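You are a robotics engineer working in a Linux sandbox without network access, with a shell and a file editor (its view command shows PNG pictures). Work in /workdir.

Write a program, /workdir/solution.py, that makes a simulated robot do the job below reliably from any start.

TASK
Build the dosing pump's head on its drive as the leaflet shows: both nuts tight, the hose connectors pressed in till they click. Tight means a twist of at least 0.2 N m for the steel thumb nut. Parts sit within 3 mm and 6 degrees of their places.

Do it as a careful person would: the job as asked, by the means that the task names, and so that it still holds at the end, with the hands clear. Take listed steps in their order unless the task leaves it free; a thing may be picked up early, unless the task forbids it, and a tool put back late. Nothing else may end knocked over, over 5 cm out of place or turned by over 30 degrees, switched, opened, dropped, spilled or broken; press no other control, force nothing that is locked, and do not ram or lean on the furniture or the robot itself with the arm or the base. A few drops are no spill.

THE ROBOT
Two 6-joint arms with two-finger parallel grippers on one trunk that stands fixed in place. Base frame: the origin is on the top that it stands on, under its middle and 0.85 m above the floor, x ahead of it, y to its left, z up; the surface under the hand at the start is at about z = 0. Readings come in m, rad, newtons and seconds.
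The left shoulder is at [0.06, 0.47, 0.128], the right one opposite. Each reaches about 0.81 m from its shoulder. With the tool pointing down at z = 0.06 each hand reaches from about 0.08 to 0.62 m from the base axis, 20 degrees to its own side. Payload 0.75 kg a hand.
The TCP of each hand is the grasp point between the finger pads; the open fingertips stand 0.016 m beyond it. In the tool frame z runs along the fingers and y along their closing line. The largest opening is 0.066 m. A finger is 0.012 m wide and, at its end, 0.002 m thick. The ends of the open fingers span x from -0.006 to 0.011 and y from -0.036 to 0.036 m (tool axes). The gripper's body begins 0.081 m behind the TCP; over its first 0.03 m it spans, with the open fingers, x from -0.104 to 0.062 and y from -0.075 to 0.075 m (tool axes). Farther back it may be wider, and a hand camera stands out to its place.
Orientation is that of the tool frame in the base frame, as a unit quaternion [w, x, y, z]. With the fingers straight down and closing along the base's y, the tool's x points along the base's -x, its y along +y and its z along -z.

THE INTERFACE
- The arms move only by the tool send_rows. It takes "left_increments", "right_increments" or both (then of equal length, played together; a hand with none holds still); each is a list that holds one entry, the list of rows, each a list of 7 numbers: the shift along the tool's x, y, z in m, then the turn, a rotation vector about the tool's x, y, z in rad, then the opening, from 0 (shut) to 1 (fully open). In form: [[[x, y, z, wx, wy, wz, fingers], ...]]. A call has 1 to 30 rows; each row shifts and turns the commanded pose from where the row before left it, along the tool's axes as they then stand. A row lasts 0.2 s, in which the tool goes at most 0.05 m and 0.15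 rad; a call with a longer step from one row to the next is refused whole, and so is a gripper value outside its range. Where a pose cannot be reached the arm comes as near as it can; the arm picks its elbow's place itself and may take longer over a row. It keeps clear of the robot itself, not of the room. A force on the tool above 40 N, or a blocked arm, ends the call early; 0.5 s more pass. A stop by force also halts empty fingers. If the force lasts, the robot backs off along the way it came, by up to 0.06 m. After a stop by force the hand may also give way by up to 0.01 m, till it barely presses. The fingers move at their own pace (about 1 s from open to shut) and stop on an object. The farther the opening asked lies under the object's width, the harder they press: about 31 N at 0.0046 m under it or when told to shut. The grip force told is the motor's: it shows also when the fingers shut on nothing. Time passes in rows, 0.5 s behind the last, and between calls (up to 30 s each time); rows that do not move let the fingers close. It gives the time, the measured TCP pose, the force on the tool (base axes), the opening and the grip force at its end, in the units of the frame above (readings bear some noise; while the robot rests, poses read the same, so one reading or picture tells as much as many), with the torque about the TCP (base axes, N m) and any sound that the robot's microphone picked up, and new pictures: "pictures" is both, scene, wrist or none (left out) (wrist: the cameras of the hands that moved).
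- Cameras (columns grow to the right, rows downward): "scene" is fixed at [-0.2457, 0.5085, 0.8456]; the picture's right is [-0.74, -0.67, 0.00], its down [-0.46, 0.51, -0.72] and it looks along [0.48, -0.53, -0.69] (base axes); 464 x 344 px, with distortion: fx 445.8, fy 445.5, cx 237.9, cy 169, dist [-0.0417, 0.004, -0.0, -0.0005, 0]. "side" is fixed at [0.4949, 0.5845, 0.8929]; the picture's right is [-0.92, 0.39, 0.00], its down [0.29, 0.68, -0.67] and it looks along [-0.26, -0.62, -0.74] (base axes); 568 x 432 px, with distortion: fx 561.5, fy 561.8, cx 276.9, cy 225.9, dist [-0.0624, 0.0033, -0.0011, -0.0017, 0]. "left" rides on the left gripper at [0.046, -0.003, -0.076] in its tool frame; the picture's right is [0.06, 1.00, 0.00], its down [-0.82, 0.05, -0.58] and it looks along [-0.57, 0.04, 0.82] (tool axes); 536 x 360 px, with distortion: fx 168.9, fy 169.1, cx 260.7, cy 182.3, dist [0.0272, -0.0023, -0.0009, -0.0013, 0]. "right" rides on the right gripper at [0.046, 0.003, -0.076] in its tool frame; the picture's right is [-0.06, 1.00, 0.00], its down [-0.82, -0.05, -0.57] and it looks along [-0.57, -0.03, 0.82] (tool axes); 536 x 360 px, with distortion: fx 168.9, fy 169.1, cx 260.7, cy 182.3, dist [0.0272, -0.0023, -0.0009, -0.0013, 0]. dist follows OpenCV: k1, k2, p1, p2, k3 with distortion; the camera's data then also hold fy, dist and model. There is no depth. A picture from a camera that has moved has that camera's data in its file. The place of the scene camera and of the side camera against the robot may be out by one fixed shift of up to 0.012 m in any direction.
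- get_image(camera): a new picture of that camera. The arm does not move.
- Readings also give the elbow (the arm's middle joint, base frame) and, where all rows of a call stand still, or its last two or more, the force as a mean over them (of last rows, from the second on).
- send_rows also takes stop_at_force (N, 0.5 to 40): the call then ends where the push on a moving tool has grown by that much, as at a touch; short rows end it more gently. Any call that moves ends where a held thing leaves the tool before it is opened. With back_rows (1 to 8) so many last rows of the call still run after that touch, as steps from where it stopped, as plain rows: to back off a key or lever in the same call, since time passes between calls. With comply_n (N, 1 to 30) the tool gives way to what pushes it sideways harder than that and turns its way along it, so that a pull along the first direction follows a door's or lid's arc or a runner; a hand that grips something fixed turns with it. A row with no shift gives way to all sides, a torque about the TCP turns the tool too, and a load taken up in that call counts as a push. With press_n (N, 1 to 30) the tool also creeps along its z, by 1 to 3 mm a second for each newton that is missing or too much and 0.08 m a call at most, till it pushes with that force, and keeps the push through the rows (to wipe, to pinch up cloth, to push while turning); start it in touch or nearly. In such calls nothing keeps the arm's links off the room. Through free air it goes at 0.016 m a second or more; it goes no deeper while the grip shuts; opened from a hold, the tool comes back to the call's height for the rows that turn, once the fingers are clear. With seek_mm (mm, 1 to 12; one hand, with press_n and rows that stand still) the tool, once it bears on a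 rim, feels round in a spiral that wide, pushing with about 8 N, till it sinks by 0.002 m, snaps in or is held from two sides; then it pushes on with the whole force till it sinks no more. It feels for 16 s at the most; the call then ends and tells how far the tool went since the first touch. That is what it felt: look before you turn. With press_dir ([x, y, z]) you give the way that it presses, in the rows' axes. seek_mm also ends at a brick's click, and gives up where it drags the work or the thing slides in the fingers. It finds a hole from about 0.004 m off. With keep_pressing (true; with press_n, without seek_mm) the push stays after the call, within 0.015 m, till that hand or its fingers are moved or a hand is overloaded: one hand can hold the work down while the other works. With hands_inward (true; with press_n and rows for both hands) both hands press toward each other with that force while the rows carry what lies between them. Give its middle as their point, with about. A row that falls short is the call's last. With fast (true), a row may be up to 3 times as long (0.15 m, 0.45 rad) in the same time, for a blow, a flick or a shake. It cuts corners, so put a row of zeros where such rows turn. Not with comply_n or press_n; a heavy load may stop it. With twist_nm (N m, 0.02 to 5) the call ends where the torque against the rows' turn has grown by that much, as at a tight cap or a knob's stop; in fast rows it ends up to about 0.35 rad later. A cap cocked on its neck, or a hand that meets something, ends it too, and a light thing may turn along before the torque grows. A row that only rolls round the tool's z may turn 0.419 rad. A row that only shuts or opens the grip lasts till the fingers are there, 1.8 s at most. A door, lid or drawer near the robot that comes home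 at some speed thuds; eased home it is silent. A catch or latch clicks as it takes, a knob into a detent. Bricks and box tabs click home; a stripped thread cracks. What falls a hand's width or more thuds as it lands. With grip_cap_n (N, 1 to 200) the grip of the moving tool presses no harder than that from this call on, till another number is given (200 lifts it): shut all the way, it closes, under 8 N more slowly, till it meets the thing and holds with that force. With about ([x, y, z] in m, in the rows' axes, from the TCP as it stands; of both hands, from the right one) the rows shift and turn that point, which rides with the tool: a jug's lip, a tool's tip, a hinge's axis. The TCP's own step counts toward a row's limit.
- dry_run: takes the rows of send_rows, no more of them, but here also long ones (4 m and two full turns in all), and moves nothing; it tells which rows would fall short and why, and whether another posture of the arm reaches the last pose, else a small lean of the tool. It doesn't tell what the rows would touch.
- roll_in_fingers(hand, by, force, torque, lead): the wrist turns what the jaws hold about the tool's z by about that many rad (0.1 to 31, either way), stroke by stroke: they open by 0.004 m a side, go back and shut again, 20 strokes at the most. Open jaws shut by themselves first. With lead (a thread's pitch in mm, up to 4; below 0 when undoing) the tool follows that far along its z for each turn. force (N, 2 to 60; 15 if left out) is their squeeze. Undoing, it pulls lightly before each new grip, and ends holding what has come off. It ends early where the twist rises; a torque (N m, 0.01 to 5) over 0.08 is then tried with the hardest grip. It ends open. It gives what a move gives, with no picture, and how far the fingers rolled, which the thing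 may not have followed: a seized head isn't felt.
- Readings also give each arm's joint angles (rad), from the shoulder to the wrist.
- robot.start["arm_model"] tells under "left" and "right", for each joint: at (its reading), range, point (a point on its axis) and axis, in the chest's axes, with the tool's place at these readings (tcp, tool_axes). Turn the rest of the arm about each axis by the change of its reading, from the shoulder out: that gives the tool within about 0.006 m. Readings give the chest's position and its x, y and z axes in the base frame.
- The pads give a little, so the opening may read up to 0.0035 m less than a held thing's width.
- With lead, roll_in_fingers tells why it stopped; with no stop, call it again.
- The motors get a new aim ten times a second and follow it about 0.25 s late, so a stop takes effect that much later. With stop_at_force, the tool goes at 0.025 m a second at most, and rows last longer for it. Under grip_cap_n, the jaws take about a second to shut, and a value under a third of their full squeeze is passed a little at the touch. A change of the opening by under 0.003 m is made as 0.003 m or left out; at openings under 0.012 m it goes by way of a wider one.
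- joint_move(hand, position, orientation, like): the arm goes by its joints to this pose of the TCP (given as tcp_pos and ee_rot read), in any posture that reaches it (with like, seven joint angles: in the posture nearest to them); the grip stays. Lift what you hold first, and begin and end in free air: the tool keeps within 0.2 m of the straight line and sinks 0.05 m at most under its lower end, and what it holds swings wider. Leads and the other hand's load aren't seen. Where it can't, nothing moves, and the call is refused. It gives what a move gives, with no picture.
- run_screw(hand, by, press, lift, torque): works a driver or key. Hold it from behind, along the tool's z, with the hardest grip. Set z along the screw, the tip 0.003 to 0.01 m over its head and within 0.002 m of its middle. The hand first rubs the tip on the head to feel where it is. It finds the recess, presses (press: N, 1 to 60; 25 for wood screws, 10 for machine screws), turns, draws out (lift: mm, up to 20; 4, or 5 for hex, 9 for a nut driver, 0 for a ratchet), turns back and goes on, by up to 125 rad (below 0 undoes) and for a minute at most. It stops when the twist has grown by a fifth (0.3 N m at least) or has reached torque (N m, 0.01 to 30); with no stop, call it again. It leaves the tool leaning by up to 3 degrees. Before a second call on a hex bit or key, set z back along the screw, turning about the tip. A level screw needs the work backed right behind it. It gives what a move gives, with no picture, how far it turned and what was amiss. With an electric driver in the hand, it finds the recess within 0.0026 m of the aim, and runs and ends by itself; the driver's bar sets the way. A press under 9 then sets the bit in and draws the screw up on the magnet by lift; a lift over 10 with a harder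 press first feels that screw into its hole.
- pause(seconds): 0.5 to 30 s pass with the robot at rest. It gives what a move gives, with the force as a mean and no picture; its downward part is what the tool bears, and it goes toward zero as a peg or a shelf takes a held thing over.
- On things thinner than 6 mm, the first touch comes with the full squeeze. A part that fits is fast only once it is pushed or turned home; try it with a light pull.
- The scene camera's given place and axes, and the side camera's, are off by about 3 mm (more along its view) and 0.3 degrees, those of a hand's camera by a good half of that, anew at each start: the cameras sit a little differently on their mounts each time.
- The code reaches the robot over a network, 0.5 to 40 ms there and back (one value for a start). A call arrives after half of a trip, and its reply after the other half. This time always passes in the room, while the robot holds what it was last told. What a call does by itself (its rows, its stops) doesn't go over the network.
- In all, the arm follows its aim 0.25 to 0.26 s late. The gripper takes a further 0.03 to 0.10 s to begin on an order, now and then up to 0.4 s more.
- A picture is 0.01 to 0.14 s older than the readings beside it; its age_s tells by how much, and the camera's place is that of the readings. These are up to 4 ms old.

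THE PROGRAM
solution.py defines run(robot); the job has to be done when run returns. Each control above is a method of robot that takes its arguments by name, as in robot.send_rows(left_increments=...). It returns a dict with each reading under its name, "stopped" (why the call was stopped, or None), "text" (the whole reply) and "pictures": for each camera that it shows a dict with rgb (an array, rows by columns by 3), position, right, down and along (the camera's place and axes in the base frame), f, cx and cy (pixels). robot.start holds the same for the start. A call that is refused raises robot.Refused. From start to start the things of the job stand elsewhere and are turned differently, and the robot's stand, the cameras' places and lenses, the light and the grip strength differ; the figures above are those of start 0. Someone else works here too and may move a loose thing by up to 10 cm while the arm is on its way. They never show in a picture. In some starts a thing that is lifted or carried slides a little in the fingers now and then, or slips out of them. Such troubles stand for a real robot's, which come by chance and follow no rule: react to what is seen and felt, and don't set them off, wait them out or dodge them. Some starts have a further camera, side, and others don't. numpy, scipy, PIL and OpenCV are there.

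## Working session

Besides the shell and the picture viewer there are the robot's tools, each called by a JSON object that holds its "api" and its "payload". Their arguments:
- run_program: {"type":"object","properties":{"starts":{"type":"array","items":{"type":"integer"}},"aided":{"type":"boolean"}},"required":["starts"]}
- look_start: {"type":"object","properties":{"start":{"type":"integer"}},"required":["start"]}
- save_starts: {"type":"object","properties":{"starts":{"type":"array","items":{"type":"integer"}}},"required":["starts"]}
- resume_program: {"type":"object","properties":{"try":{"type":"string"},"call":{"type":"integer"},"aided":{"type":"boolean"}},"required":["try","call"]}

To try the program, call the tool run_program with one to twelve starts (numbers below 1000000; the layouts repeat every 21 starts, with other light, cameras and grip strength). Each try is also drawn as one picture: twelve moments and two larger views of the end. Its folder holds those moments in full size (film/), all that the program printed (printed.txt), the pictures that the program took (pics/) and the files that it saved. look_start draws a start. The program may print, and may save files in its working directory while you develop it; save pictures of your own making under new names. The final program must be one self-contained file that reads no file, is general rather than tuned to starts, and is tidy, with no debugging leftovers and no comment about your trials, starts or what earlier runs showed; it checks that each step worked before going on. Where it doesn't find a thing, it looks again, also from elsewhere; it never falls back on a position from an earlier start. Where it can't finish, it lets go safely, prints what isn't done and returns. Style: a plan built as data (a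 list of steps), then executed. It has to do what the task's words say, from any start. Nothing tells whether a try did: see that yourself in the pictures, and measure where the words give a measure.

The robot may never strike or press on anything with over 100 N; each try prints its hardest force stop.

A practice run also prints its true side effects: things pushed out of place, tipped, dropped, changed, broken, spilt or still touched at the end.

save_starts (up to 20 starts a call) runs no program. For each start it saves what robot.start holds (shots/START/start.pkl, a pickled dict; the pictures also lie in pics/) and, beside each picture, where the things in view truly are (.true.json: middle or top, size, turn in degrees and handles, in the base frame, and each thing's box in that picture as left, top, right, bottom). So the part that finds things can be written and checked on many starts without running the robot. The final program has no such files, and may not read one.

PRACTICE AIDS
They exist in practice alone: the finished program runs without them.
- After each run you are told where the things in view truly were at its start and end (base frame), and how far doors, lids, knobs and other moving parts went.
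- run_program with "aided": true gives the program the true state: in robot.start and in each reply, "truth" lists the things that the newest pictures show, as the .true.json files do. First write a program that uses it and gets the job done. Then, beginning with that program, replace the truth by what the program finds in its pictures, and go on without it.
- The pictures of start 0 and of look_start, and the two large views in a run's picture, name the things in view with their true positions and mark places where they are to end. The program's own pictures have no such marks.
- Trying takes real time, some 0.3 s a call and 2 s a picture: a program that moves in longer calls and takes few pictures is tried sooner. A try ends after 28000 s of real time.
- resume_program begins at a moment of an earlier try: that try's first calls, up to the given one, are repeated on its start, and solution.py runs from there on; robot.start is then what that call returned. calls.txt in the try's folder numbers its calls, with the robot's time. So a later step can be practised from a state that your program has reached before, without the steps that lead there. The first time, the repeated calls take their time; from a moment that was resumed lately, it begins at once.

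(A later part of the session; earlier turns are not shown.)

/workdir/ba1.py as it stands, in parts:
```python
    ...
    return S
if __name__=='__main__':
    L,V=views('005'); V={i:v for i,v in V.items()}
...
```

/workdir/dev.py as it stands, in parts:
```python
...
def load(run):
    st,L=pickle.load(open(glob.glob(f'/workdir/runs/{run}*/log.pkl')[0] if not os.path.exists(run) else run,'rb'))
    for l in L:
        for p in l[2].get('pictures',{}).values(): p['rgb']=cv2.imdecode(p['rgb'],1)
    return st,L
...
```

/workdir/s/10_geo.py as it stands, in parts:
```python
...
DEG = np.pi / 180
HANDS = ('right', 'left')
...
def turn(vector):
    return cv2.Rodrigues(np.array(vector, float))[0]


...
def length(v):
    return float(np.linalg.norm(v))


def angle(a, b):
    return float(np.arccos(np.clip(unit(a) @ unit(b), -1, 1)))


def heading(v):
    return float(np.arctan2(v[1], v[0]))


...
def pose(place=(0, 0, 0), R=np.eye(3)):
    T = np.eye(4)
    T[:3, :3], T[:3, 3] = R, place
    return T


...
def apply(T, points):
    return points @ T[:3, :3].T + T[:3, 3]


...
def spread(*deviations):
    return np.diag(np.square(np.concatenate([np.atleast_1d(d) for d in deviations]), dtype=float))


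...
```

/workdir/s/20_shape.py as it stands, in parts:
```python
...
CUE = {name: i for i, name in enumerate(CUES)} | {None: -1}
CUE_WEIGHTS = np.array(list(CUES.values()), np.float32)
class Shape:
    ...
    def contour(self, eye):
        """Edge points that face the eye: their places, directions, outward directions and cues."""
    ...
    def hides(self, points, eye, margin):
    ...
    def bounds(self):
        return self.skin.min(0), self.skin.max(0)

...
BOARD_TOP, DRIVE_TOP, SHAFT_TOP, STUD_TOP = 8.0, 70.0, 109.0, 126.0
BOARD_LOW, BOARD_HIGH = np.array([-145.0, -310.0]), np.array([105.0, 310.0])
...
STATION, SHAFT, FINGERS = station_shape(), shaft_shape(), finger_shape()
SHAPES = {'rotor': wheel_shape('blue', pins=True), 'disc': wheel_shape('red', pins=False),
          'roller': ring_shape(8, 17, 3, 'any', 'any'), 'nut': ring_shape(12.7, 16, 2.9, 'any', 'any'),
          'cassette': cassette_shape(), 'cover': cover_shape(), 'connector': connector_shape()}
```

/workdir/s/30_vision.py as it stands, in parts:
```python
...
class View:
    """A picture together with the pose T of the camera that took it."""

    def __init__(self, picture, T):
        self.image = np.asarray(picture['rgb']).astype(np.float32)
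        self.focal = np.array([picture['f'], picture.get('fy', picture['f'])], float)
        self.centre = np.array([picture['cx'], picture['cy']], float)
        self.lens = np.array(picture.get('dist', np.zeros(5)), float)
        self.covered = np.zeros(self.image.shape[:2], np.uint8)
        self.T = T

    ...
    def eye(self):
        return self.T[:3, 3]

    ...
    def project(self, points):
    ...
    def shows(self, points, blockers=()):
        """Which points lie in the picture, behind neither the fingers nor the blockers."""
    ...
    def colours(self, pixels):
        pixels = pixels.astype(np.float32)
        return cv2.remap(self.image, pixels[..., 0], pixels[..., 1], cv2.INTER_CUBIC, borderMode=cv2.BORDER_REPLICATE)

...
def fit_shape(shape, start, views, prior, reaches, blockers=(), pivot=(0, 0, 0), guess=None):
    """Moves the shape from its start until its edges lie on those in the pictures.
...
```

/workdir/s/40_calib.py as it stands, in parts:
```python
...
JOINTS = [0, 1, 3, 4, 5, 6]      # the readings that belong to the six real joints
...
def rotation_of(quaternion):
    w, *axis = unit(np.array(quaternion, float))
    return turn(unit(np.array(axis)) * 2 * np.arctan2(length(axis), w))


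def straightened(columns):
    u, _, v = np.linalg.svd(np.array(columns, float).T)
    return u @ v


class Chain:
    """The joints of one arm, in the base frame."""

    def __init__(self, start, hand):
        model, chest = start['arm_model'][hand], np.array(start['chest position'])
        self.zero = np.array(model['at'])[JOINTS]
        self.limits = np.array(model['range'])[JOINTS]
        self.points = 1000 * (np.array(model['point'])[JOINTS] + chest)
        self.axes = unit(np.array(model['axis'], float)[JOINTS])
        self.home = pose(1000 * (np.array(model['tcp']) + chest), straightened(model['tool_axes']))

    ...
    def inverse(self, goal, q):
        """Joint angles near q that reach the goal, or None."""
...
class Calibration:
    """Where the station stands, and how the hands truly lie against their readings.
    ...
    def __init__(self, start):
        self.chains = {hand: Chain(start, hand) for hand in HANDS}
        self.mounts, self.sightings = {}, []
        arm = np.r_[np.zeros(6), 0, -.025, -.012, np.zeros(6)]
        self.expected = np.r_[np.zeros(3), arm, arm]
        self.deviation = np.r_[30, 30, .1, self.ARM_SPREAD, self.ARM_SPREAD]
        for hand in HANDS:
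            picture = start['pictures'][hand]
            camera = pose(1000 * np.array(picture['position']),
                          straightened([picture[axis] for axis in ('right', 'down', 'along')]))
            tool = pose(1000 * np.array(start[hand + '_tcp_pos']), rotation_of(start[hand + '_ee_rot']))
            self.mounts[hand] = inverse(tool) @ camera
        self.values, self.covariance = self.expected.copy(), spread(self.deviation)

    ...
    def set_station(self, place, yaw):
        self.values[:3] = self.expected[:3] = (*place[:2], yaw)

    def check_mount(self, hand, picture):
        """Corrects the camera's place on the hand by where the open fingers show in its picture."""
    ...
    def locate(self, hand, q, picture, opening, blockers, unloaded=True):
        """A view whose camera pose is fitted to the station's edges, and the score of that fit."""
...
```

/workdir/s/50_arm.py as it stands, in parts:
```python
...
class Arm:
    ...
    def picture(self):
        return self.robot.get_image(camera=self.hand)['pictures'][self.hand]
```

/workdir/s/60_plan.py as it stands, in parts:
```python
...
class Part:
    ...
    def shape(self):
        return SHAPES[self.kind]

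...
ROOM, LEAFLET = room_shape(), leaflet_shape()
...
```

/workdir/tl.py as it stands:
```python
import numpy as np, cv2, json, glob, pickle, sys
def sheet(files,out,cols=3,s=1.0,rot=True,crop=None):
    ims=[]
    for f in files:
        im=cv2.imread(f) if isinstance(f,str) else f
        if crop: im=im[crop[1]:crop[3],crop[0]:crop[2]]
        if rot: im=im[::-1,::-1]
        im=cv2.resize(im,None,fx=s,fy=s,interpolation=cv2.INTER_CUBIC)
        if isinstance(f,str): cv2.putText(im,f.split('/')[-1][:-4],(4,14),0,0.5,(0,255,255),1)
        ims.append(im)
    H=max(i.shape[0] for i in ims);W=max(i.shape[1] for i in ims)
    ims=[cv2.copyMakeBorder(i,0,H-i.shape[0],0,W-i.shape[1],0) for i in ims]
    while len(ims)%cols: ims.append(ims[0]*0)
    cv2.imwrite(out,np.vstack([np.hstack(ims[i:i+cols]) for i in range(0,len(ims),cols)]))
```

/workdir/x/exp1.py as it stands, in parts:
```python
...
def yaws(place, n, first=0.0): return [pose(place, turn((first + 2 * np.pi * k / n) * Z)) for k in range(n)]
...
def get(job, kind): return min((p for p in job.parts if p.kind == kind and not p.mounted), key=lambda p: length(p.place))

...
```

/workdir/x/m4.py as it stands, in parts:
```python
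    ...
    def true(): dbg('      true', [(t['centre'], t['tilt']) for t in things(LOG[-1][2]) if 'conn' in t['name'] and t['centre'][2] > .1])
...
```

```bash
cd /workdir && ls shots/1 shots/1/pics; python - <<'E'
from dev import *
ims=[]
for n in range(21):
    st=pickle.load(open(f'shots/{n}/start.pkl','rb'))
    print(n,list(st['pictures']),st['left_tcp_pos'],st['right_tcp_pos'],st['pictures']['scene']['position'],st['pictures']['scene']['rgb'].shape)
    if n in(1,2,3,5,7,8,11,13): ims.append(cv2.resize(st['pictures']['scene']['rgb'][:,:,::-1],(464,344)))
sheet(ims,'v/a.png',4,1,rot=False)
E
```

```text
shots/1:
pics
start.pkl

shots/1/pics:
000_left.json
000_left.png
000_left.true.json
000_right.json
000_right.png
000_right.true.json
000_scene.json
000_scene.png
000_scene.true.json
000_side.json
000_side.png
000_side.true.json
0 ['scene', 'right', 'left', 'side'] [0.3955, 0.4699, 0.2035] [0.3953, -0.4694, 0.2033] [-0.25  0.51  0.85] (344, 464, 3)
1 ['scene', 'right', 'left', 'side'] [0.2881, 0.0093, 0.2441] [0.396, -0.4692, 0.2358] [0.66 0.23 0.81] (344, 464, 3)
2 ['scene', 'right', 'left', 'side'] [0.3952, 0.4696, 0.2029] [0.3953, -0.471, 0.2029] [ 0.78 -0.67  0.53] (344, 464, 3)
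3 ['scene', 'right', 'left', 'side'] [0.3955, 0.4705, 0.2033] [0.3952, -0.4696, 0.2032] [0.27 0.03 1.14] (344, 464, 3)
4 ['scene', 'right', 'left', 'side'] [0.3954, 0.4698, 0.2035] [0.3952, -0.4697, 0.2031] [-0.17  0.47  0.93] (344, 464, 3)
5 ['scene', 'right', 'left', 'side'] [0.3957, 0.4704, 0.2039] [0.3953, -0.4696, 0.2032] [-0.1   0.61  0.87] (344, 464, 3)
6 ['scene', 'right', 'left', 'side'] [0.3954, 0.4697, 0.2036] [0.3955, -0.4707, 0.2036] [-0.18  0.45  0.91] (344, 464, 3)
7 ['scene', 'right', 'left', 'side'] [0.3954, 0.4706, 0.2034] [0.3951, -0.4698, 0.203] [-0.23  0.65  0.72] (344, 464, 3)
8 ['scene', 'right', 'left', 'side'] [0.3954, 0.4696, 0.203] [0.3953, -0.4709, 0.2034] [-0.3   0.6   0.69] (344, 464, 3)
9 ['scene', 'right', 'left', 'side'] [0.3957, 0.47, 0.2034] [0.3953, -0.4704, 0.2033] [-0.25  0.65  0.74] (344, 464, 3)
10 ['scene', 'right', 'left', 'side'] [0.3956, 0.4687, 0.2036] [0.3952, -0.4713, 0.2036] [-0.12 -0.83  0.51] (344, 464, 3)
11 ['scene', 'right', 'left', 'side'] [0.2883, 0.0146, 0.2446] [0.3958, -0.471, 0.2404] [ 0.8  -0.21  0.83] (344, 464, 3)
12 ['scene', 'right', 'left', 'side'] [0.3955, 0.4693, 0.2033] [0.3955, -0.4693, 0.2035] [-0.02 -0.24  1.08] (344, 464, 3)
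13 ['scene', 'right', 'left', 'side'] [0.396, 0.4705, 0.2037] [0.3951, -0.4696, 0.2032] [-0.28  0.48  0.79] (344, 464, 3)
14 ['scene', 'right', 'left', 'side'] [0.3954, 0.4697, 0.2034] [0.3953, -0.4697, 0.2034] [-0.12  0.6   0.82] (344, 464, 3)
15 ['scene', 'right', 'left', 'side'] [0.3955, 0.4698, 0.2039] [0.3955, -0.4693, 0.2036] [-0.16  0.48  0.93] (344, 464, 3)
16 ['scene', 'right', 'left', 'side'] [0.3956, 0.4696, 0.2039] [0.3957, -0.4712, 0.2035] [ 0.15 -0.92  0.41] (344, 464, 3)
17 ['scene', 'right', 'left', 'side'] [0.3957, 0.4698, 0.2036] [0.3954, -0.4698, 0.2033] [ 0.16 -0.93  0.4 ] (344, 464, 3)
18 ['scene', 'right', 'left', 'side'] [0.3951, 0.4697, 0.2033] [0.3958, -0.4698, 0.2032] [-0.04 -0.27  1.06] (344, 464, 3)
19 ['scene', 'right', 'left', 'side'] [0.3956, 0.4694, 0.2037] [0.3953, -0.4695, 0.2034] [0.79 0.62 0.65] (344, 464, 3)
20 ['scene', 'right', 'left', 'side'] [0.3952, 0.47, 0.2032] [0.3954, -0.4692, 0.2036] [ 0.04 -0.9   0.43] (344, 464, 3)
```

View /workdir/v/a.png

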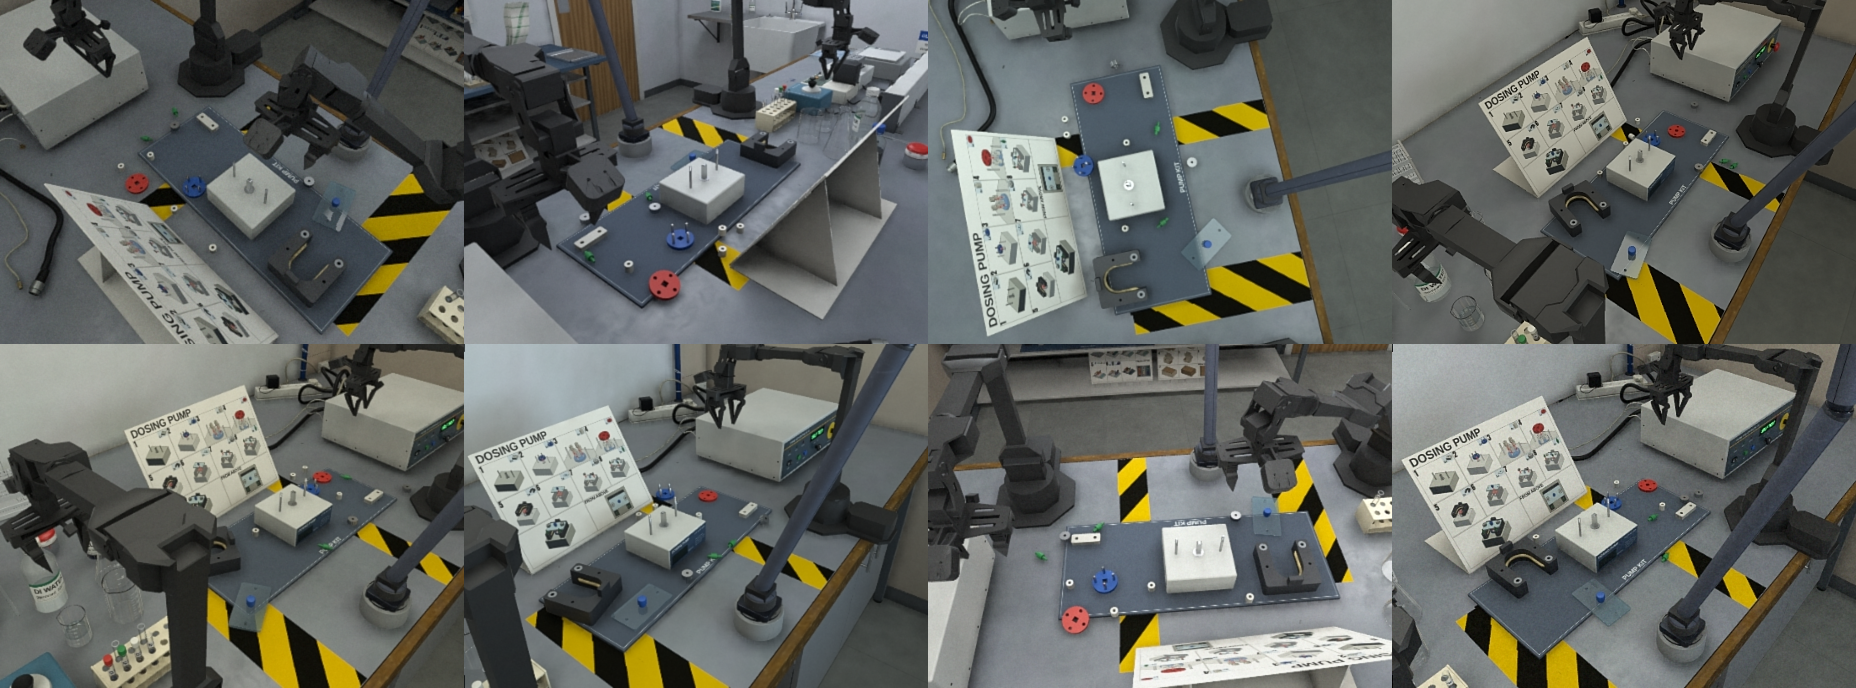

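```bash
cd /workdir && python - <<'E'
s=open('s/30_vision.py').read()
s=s.replace('''    def __init__(self, picture, T):
        self.image''','''    def __init__(self, picture, T):
        self.image''')
open('s/30_vision.py','w').write(s)
s=open('s/40_calib.py').read()
s=s.replace('''            picture = start['pictures'][hand]
            camera = pose(1000 * np.array(picture['position']),
                          straightened([picture[axis] for axis in ('right', 'down', 'along')]))
            tool = pose(1000 * np.array(start[hand + '_tcp_pos']), rotation_of(start[hand + '_ee_rot']))
            self.mounts[hand] = inverse(tool) @ camera
''','''            tool = pose(1000 * np.array(start[hand + '_tcp_pos']), rotation_of(start[hand + '_ee_rot']))
            self.mounts[hand] = inverse(tool) @ stated_pose(start['pictures'][hand])
''')
s=s.replace('''class Chain:
''','''def stated_pose(picture):
    """The pose in the base frame that a picture gives for its camera."""
    axes = straightened([picture[axis] for axis in ('right', 'down', 'along')])
    return pose(1000 * np.array(picture['position']), axes)


class Chain:
''')
open('s/40_calib.py','w').write(s)
E
cat > s/65_find.py <<'E'


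# ------------------------------------------------------------------------------------ search

def peaks(score, size, count):
    """Rows and columns of the highest local maxima."""
    rows, columns = np.nonzero((score == maximum_filter(score, size)) & (score > 0))
    order = np.argsort(-score[rows, columns])[:count]
    return rows[order], columns[order]


def find_station(picture):
    """The station's pose in the base frame, from a fixed camera: its drive is a bright square on a dark board."""
    view = View(picture, stated_pose(picture))
    grid = np.stack(np.meshgrid(np.arange(0, 700, 5.), np.arange(-500, 500, 5.), [DRIVE_TOP]), -1)[:, :, 0]
    light = view.colours(view.project(grid)).mean(2)
    rows, columns = peaks(cv2.blur(light, (27, 27)) - cv2.blur(light, (55, 55)), 15, 6)
    fits = [fit_shape(STATION, pose((x + 5, y, 0), turn(yaw * Z)), [view], spread([20, 20, 4], [.004, .004, .1]),
                      (12, 8, 5, 3, 2))
            for x, y, _ in grid[rows, columns] for yaw in (0, -.12, .12)]
    best = max(fits, key=lambda fit: fit.score * min(fit.count, 120))
    return best
E
cat > t4.py <<'E'
from dev import *
for n in range(21):
    st=pickle.load(open(f'shots/{n}/start.pkl','rb'))
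    d=[t for t in json.load(open(f'shots/{n}/pics/000_scene.true.json'))['things'] if t['name']=='pump drive'][0] if n>=0 else 0
    out=[]
    for c in ('scene','side'):
        t=time.time(); f=find_station(st['pictures'][c]); out+=[round(f.score,2),f.count,(f.T[:3,3]-np.r_[d['centre'][:2],0]*1000-[5,0,0]).round(),round(heading(f.T[:3,0])/DEG-d['yaw']-90,1),round(time.time()-t,1)]
    print(n,*out)
E
python t4.py
```

```text
0 0.75 222 [-1.  5.  8.] 0.5 0.2 0.94 239 [-3. -2.  6.] 0.4 0.2
1 0.81 239 [8. 4. 5.] 0.1 0.2 0.69 239 [3. 6. 7.] 0.5 0.3
2 0.72 222 [0. 1. 5.] 0.3 0.2 0.8 220 [ 9. -4.  9.] -0.1 0.2
3 0.77 240 [9. 1. 8.] 0.2 0.2 0.8 218 [7. 3. 7.] -0.1 0.2
4 0.73 223 [  7. -11.   4.] -0.1 0.2 0.75 238 [-1. -6.  7.] 0.1 0.2
5 0.72 223 [ 9. -4.  8.] 0.3 0.2 0.8 240 [-0.  2.  2.] 0.0 0.3
6 0.8 223 [-1. -2.  4.] -0.2 0.2 0.72 223 [-2. -3.  1.] 0.2 0.2
7 0.64 217 [  0. -11.   9.] -0.0 0.2 0.8 237 [ 2. -9.  7.] 0.3 0.2
8 0.63 217 [-1.  0. 10.] 0.2 0.2 0.82 220 [-7.  1.  5.] -0.0 0.2
9 0.68 217 [ 3. -5.  6.] 0.1 0.2 0.82 237 [ -2. -13.   8.] 0.1 0.2
10 0.6 212 [-4. 11.  9.] 0.0 0.2 0.77 219 [-3.  3.  6.] 0.0 0.2
11 0.81 240 [-10.  -7.   8.] -0.4 0.2 0.57 236 [-3. -3.  7.] -0.3 0.2
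12 0.88 240 [-4.  4.  4.] -0.2 0.2 0.77 223 [-9. -7.  3.] -0.3 0.2
13 0.78 221 [10. -7.  7.] -0.1 0.2 0.75 236 [ 2. -8.  4.] 0.1 0.2
14 0.67 219 [14. -6.  7.] 0.7 0.2 0.87 239 [ 6. -3. 11.] 0.5 0.2
15 0.82 223 [-6.  0.  9.] 0.2 0.2 0.92 239 [-12.   2.  10.] -0.0 0.2
16 0.65 214 [-0. -4. 10.] 0.4 0.2 0.66 223 [ 4. -8.  4.] 0.1 0.2
17 0.67 213 [ 8. 10.  9.] -0.1 0.2 0.75 223 [10. -1.  8.] 0.3 0.2
18 0.85 240 [11.  0.  4.] 0.1 0.2 0.75 221 [11. -4.  6.] 0.1 0.2
19 0.72 236 [6. 4. 2.] -0.2 0.2 0.72 219 [-1.  6.  3.] -0.2 0.2
20 0.75 212 [9. 0. 4.] -0.2 0.2 0.88 240 [ 6. -4.  7.] -0.1 0.3
```

```bash
cd /workdir && cat > t5.py <<'E'
from dev import *
exec(open('x/harness.py').read()); exec(open('x/exp1.py').read())
D={}
for n in (0,2,3,4,5,6,9,11,12,14,18,19):
    st,L=load(f'runs/010_start{n}/log.pkl'); cal=Calibration(st)
    ok=[cal.check_mount(h,st['pictures'][h]) for h in HANDS]
    f=find_station(st['pictures']['scene']); cal.set_station(f.T[:3,3],heading(f.T[:3,0]))
    V=[];sc=[];t=time.time()
    for i,l in enumerate(L):
        if l[0]=='get_image' and l[1]['camera']!='scene':
            h=l[1]['camera']; r=L[i-1][2]; q=np.array(r[h+'_joint angles'])[JOINTS]
            v,s=cal.locate(h,q,l[2]['pictures'][h],1000*r[h+'_opening'],[]); V.append((h,q,l[2]['pictures'][h],v.T,v.covered)); sc.append(round(s,2))
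    truth={}
    for l in [(0,0,st)]+L:
        for t_ in l[2].get('truth',[]) if isinstance(l[2].get('truth',[]),list) else l[2]['truth']['things']:
            truth[(t_['name'],tuple(np.round(t_['centre'],2)))]=t_
    d=[t_ for t_ in truth.values() if t_['name']=='pump drive'][0]
    print(n,ok,sc,cal.values[:2]-np.array(d['centre'][:2])*1000-[5,0],round(cal.values[2]/DEG-d['yaw']-90,1),round(time.time()-t,1))
    yaw=(d['yaw']+90)*DEG; B=inverse(pose(np.r_[d['centre'][:2],0]*1000+5*turn(yaw*Z)[:,0],turn(cal.values[2]*Z)))
    D[n]=dict(V=V,truth=list(truth.values()),B=B,base=cal.base)
pickle.dump(D,open('v/survey.pkl','wb'))
E
python t5.py
```

```text
0 [True, True] [1.0, 0.79, 0.69, 0.72, 1.0, 0.86, 0.84, 0.86, 0.92, 0.81] [ 2.52 -2.43] 0.1 0.5
2 [True, True] [0.9, 0.84, 0.66, 0.61, 0.9, 0.88, 0.76, 0.77, 0.83, 0.81] [ 2.48 -2.44] -0.6 0.5
3 [True, True] [0.71, 0.84, 0.73, 0.77, 0.84, 0.87, 0.83, 0.91, 0.93, 0.82] [-2.72 -3.87] -0.7 0.5
4 [True, True] [0.7, 0.81, 0.69, 0.8, 0.87, 0.84, 0.76, 0.82, 0.91, 0.66] [-0.81 -3.14] 0.0 0.5
5 [True, False] [0.71, 0.79, 0.71, 0.71, 0.97, 0.92, 0.69, 0.85, 0.92, 0.81] [-1.42 -2.92] 0.2 0.5
6 [True, True] [0.84, 0.76, 0.7, 0.72, 0.83, 0.91, 0.74, 0.83, 0.91, 0.79] [-1.12  0.41] -0.1 0.5
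9 [True, True] [0.8, 0.85, 0.75, 0.76, 0.89, 0.81, 0.73, 0.87, 0.94, 0.73] [1.88 2.36] 0.4 0.5
11 [True, True] [1.0, 0.81, 0.68, 0.72, 0.9, 0.82, 0.82, 0.82, 0.88, 0.89] [-4.3  -0.88] -0.5 0.5
12 [True, True] [0.76, 0.86, 0.63, 0.78, 0.87, 0.82, 0.68, 0.78, 0.87, 0.79] [7.29 0.94] 0.2 0.5
14 [True, True] [0.78, 0.67, 0.59, 0.68, 0.88, 0.9, 0.78, 0.84, 0.92, 0.78] [ 2.66 -4.37] 0.9 0.5
18 [True, True] [0.85, 0.77, 0.63, 0.64, 0.98, 0.79, 0.92, 0.9, 0.94, 0.8] [-3.57  0.13] 0.0 0.5
19 [True, True] [0.89, 0.88, 0.64, 0.75, 0.9, 0.91, 0.79, 0.98, 0.94, 0.85] [ 5.56 -5.16] -0.8 0.4
```

```bash
cd /workdir && cat > t6.py <<'E'
from dev import *
D=pickle.load(open('v/survey.pkl','rb'))
def views(n):
    out=[]
    for h,q,p,T,cov in D[n]['V']:
        v=View(p,T); v.covered=cov; out.append(v)
    return out
if __name__=='__main__':
    ims=[]
    for n in map(int,sys.argv[1:]):
        V=views(n)
        g=np.stack(np.meshgrid(np.arange(340,-460,-1.),np.arange(220,-320,-1.)),-1)[...,::-1]; g=np.dstack([g,np.full(g.shape[:2],12.)])
        best=np.full(g.shape[:2],1e9); im=np.zeros(g.shape,np.float32)
        for v in V:
            ok=v.shows(g.reshape(-1,3),[(STATION,np.eye(4))]).reshape(g.shape[:2]); d=np.where(ok,np.linalg.norm(g-v.eye,axis=2),2e9)
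            c=v.colours(v.project(g)); im[d<best]=c[d<best]; best=np.minimum(best,d)
        im=im[:,:,::-1].clip(0,255).astype(np.uint8).copy(); cv2.putText(im,str(n),(4,14),0,.5,(0,255,255),1); ims.append(im)
    sheet(ims,'v/a.png',2,1.2,rot=False)
E
python t6.py 3 4 14 18
```

```text
(no output)
```

View /workdir/v/a.png

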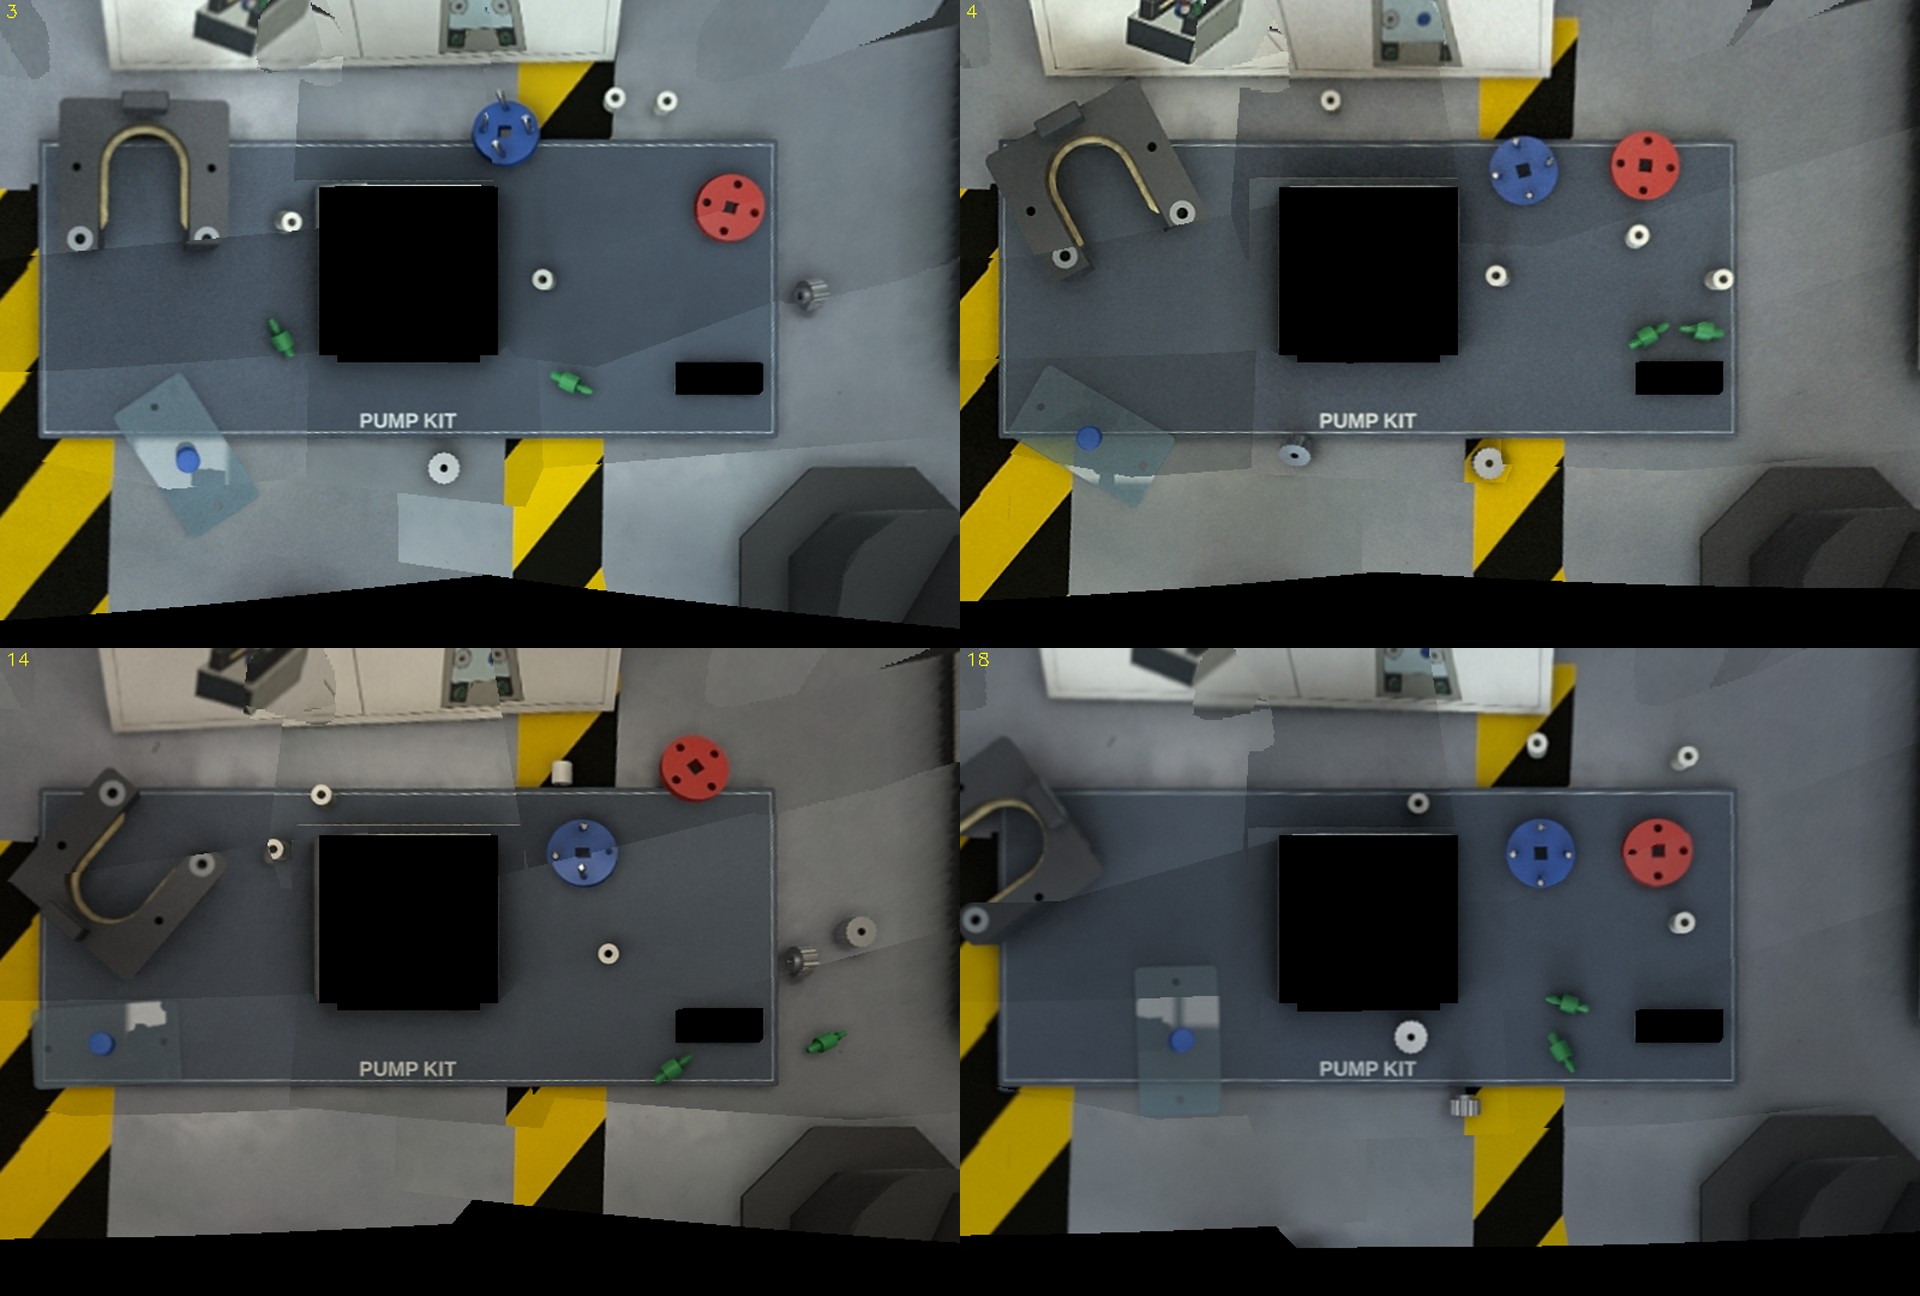

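```bash
cd /workdir && python - <<'E'
s=open('s/65_find.py').read()
s=s.replace('''    best = max(fits, key=lambda fit: fit.score * min(fit.count, 120))
    return best
''','''    return max(fits, key=lambda fit: fit.score * min(fit.count, 120))


def find_leaflet(views):
    """The pose of the leaflet, which leans back behind the board."""
    axes = turn(27 * DEG * Y) @ np.array([[0, 0, -1], [-1, 0, 0], [0, 1, 0]])
    return max((fit_shape(LEAFLET, pose((x, y, 0), axes), views, spread([20, 20, 2], [.01, .03, .04]), (12, 8, 5, 3))
                for x, y in product(range(115, 240, 30), range(-40, 160, 40))), key=lambda fit: fit.score * fit.count)


@dataclass(frozen=True)
class Rest:
    """A way in which a kind of part can lie."""
    tilt: float         # of its axis, in degrees
    height: float       # of its origin over what it lies on
    yaws: range         # that look different, in degrees

    def axes(self, yaw):
        return turn(yaw * DEG * Z) @ turn(self.tilt * DEG * Y)


RESTS = {'cassette': [Rest(0, 0, range(0, 360, 5))],
         'cover': [Rest(0, 0, range(0, 180, 6))],
         'rotor': [Rest(0, 4.4, range(0, 90, 15))],
         'disc': [Rest(0, 4.4, range(0, 90, 15))],
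         'connector': [Rest(90, 6.9, range(0, 360, 15))],
         'roller': [Rest(0, 8.5, range(1)), Rest(90, 8, range(0, 180, 20))],
         'nut': [Rest(0, 8, range(1)), Rest(90, 12.7, range(0, 180, 20)), Rest(42, 12, range(0, 360, 30))]}
LEVELS = {'cassette': 46, 'cover': 15, 'rotor': 15, 'disc': 15, 'connector': 15, 'roller': 20, 'nut': 20}


def over_edge(points):
    """Whether the points lie partly over the board and partly beside it."""
    inside = ((points[:, :2] > BOARD_LOW) & (points[:, :2] < BOARD_HIGH)).all(1)
    return inside.any() and not inside.all()


def ground(place):
    """The height of what a part would lie on there."""
    return max([high[2] for low, high in STATION.boxes if (place[:2] > low[:2]).all() and (place[:2] < high[:2]).all()],
               default=0.0)


class EdgeMap:
    """The edges on one level as seen from above, each spot taken from the view that is nearest to it."""
    STEP = 1.5

    def __init__(self, views, z, low, high):
        xs, ys = (np.arange(a, b, self.STEP) for a, b in zip(low, high))
        self.grid = np.stack(np.meshgrid(xs, ys, [z]), -1)[:, :, 0]
        self.slope, self.answers = np.zeros((2, len(ys), len(xs), 3), np.float32), {}
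        nearest, coarse = np.full((len(ys), len(xs)), 450.0), self.grid[1::3, 1::3]
        for view in views:
            shown = view.shows(coarse.reshape(-1, 3), [(STATION, np.eye(4))]).reshape(coarse.shape[:2])
            shown = cv2.resize(shown.astype(np.uint8), (len(xs), len(ys)), interpolation=cv2.INTER_NEAREST) > 0
            distance = np.linalg.norm(self.grid - view.eye, axis=2)
            better = shown & (distance < nearest)
            image = cv2.GaussianBlur(view.colours(view.project(self.grid)), (0, 0), .6)
            self.slope[:, better] = np.array(np.gradient(image, axis=(1, 0)))[:, better]
            nearest[better] = distance[better]

    def answer(self, cue, direction):
        """How well each spot fits an edge with this cue whose outer side lies that way (in 16ths of a turn)."""
        if (cue, direction) not in self.answers:
            c, s = np.cos(direction * np.pi / 8), np.sin(direction * np.pi / 8)
            fall, stray = -c * self.slope[0] - s * self.slope[1], s * self.slope[0] - c * self.slope[1]
            if cue == CUE['any']:
                fall, stray = np.sqrt((fall ** 2).mean(2)), np.sqrt((stray ** 2).mean(2))
            else:
                fall, stray = fall @ CUE_WEIGHTS[cue], abs(stray @ CUE_WEIGHTS[cue])
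            strength = np.clip((fall - 1.2 * stray - 1) / 4, 0, 1).astype(np.float32)
            self.answers[cue, direction] = np.pad(cv2.dilate(strength, np.ones((2, 2))), 70)
        return self.answers[cue, direction]

    def candidates(self, kind, count):
        """The poses at which the part's outline fits best."""
        shape, (rows, columns), found = SHAPES[kind], self.grid.shape[:2], []
        for rest in RESTS[kind]:
            scores = np.zeros((len(rest.yaws), rows, columns), np.float32)
            for score, yaw in zip(scores, rest.yaws):
                R = rest.axes(yaw)
                eye = (55 + shape.bounds[1][2]) * R[2]
                points, _, out, cues = shape.contour(eye)
                shown = ~shape.hides(points, eye, -.6)
                for point, way, cue in zip(points[shown] @ R.T, out[shown] @ R.T, cues[shown]):
                    i, j = 70 + np.round(point[:2] / self.STEP).astype(int)
                    score += self.answer(cue, round(heading(way) * 8 / np.pi) % 16)[j:j + rows, i:i + columns]
            for row, column in zip(*peaks(scores.max(0), 11, count)):
                place = self.grid[row, column]
                found.append(pose((*place[:2], ground(place) + rest.height),
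                                  rest.axes(rest.yaws[scores[:, row, column].argmax()])))
        return found


def fit_resting(kind, T, views, blockers, play):
    """Fits a part that lies near T; it can only lean where it lies on the board's edge."""
    shape = SHAPES[kind]
    views = sorted((view for view in views if view.shows(apply(T, shape.skin), blockers[:1]).mean() > .5),
                   key=lambda view: length(view.eye - T[:3, 3]))[:3]
    leaning = over_edge(apply(T, 1.15 * shape.skin))
    prior = spread([play, play, 4 if leaning else .6], [.2 if leaning else .02] * 2, .15)
    return fit_shape(shape, T, views, prior, (4, 3, 2, 1.5), blockers)
''')
open('s/65_find.py','w').write(s)
E
cat > t7.py <<'E'
from t6 import *
KIND={'pump rotor': 'rotor', 'rotor disc': 'disc', 'pump roller': 'roller', 'steel thumb nut': 'nut', 'tube cassette': 'cassette', 'pump cover': 'cover', 'hose connector': 'connector'}
def truths(n):
    out=[]
    for t in D[n]['truth']:
        if t['name'] in KIND:
            p=apply(D[n]['B'],np.array(t['centre'])*1000)
            out=[o for o in out if not(o[0]==KIND[t['name']] and length(o[1]-p)<6)]+[(KIND[t['name']],p,t['tilt'],t['yaw'])]
    return out
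if __name__=='__main__':
  for n in map(int,sys.argv[1:]):
    V=views(n); t=time.time(); maps={}; tr=truths(n); f=find_leaflet([V[1],V[9]]); print(n,'leaflet',round(f.score,2),f.count,f.T[:3,3].round(),round(time.time()-t,1))
    for kind in RESTS:
        t=time.time(); z=LEVELS[kind]
        if z not in maps: maps[z]=EdgeMap(V,z,(-320,-460),(220,360))
        C=maps[z].candidates(kind,{'roller':10,'nut':8}.get(kind,4)); t1=time.time()-t
        F=sorted(((fit_resting(kind,T,V,[(STATION,np.eye(4))],4),i) for i,T in enumerate(C)),key=lambda f:-f[0].score)
        s='';seen=[]
        for f,i in F:
            p=f.T[:3,3]
            if any(length(p-o)<10 for o in seen): continue
            seen.append(p); near=min(tr,key=lambda o:length((o[1]-p)[:2])); d=length((near[1]-p)[:2])
            s+=' %s%.2f/%d'%('*' if near[0]==kind and d<12 else '(%s)'%near[0][:3] if d<30 else '',f.score,f.count)
            if near[0]==kind and d<12: s+='[#%d %.0f° %.0f° %.1f]'%(i,angle(f.T[:3,2],Z)/DEG,near[2],d)
            if len(seen)>=sum(o[0]==kind for o in tr)+2: break
        print('  ',kind[:4],sum(o[0]==kind for o in tr),s,'  t %.1f %.1f'%(t1,time.time()-t-t1))
E
python t7.py 3 4 14 18
```

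```text
3 leaflet 0.0 0 [115. -40.   0.] 0.0
   cass 1  *0.78/590[#0 0° 0° 10.5] 0.40/199 (cas)0.28/607   t 1.9 0.1
   cove 1  *0.47/71[#0 5° 6° 4.2] 0.36/242 0.35/242   t 0.8 0.1
   roto 1  *0.88/315[#0 14° 15° 4.3] (dis)0.52/293   t 0.1 0.1
   disc 1  *0.00/0[#0 0° 0° 2.8]   t 0.2 0.0
   conn 2  *0.85/140[#0 90° 91° 1.7] *0.70/147[#1 90° 91° 4.2] 0.32/84 0.18/92   t 0.1 0.1
   roll 4  *0.95/166[#1 0° 0° 2.7] *0.92/170[#9 0° 0° 3.1] *0.38/70[#15 90° 0° 4.7] *0.36/158[#19 90° 0° 1.6] (cov)0.35/83 0.30/136   t 0.5 0.3
   nut 2  *0.85/151[#2 0° 0° 2.9] 0.59/77 0.50/169 0.43/75   t 0.1 0.4
4 leaflet 0.0 0 [115. -40.   0.] 0.0
   cass 1  *0.89/552[#0 1° 0° 7.8] 0.35/558 0.27/582   t 1.6 0.1
   cove 1  *0.76/261[#0 1° 0° 0.7] 0.33/288 0.30/291   t 0.7 0.1
   roto 1  *0.84/300[#0 1° 0° 0.8] (dis)0.53/304 (nut)0.22/314   t 0.1 0.1
   disc 1  *0.99/294[#0 0° 0° 1.1] (dis)0.20/337 (nut)0.15/280   t 0.1 0.1
   conn 2  *0.87/153[#1 90° 91° 0.4] *0.78/156[#0 90° 91° 2.6] 0.52/165 0.31/56   t 0.1 0.1
   roll 4  *0.72/172[#8 0° 0° 0.3] (cov)0.56/139 *0.52/105[#13 90° 0° 0.7] 0.45/75 *0.44/158[#12 90° 0° 0.3] *0.43/118[#14 90° 0° 1.2]   t 0.5 0.2
   nut 2  *0.85/141[#4 0° 0° 0.4] *0.82/165[#18 42° 42° 1.0] 0.57/75 0.48/173   t 0.1 0.4
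14 leaflet 0.0 0 [115. -40.   0.] 0.0
   cass 1  (cas)0.75/403 0.29/561 0.18/557   t 1.6 0.1
   cove 1  *0.84/200[#0 1° 0° 3.5] 0.33/255 0.24/265   t 0.7 0.1
   roto 1  *0.77/301[#0 0° 0° 0.3] (dis)0.39/334 0.19/300   t 0.1 0.1
   disc 1  *0.93/346[#0 12° 11° 1.9] 0.16/315 (rol)0.15/252   t 0.2 0.1
   conn 2  *0.86/152[#0 90° 91° 0.8] *0.72/141[#1 90° 91° 2.2] 0.27/93 0.12/141   t 0.1 0.1
   roll 4  *0.61/150[#19 88° 90° 1.3] *0.54/136[#6 5° 0° 1.2] 0.50/122 *0.00/0[#8 0° 0° 5.6]   t 0.5 0.3
   nut 2  *0.73/173[#2 0° 0° 2.5] 0.51/154 0.46/155 0.45/166   t 0.1 0.4
18 leaflet 0.0 0 [115. -40.   0.] 0.0
   cass 1  *0.79/393[#0 0° 0° 7.2] 0.17/433 0.15/395   t 1.6 0.1
   cove 1  *0.70/308[#0 1° 0° 0.5] 0.38/264 0.24/248   t 0.7 0.1
   roto 1  *0.79/301[#0 0° 0° 0.8] (dis)0.48/307   t 0.1 0.1
   disc 1  *0.00/0[#0 0° 0° 1.2] (dis)0.00/0   t 0.1 0.0
   conn 2  *0.88/130[#1 90° 91° 0.5] *0.87/153[#0 90° 91° 0.1] 0.53/164 0.33/56   t 0.1 0.1
   roll 4  *0.90/172[#7 0° 0° 0.3] *0.90/168[#0 0° 0° 0.4] (nut)0.54/176 *0.42/120[#17 90° 0° 1.3] (nut)0.41/112 0.25/91   t 0.4 0.3
   nut 2  *0.69/102[#9 90° 90° 0.8] 0.46/173 (nut)0.46/163 *0.42/42[#11 90° 0° 1.5]   t 0.1 0.3
```

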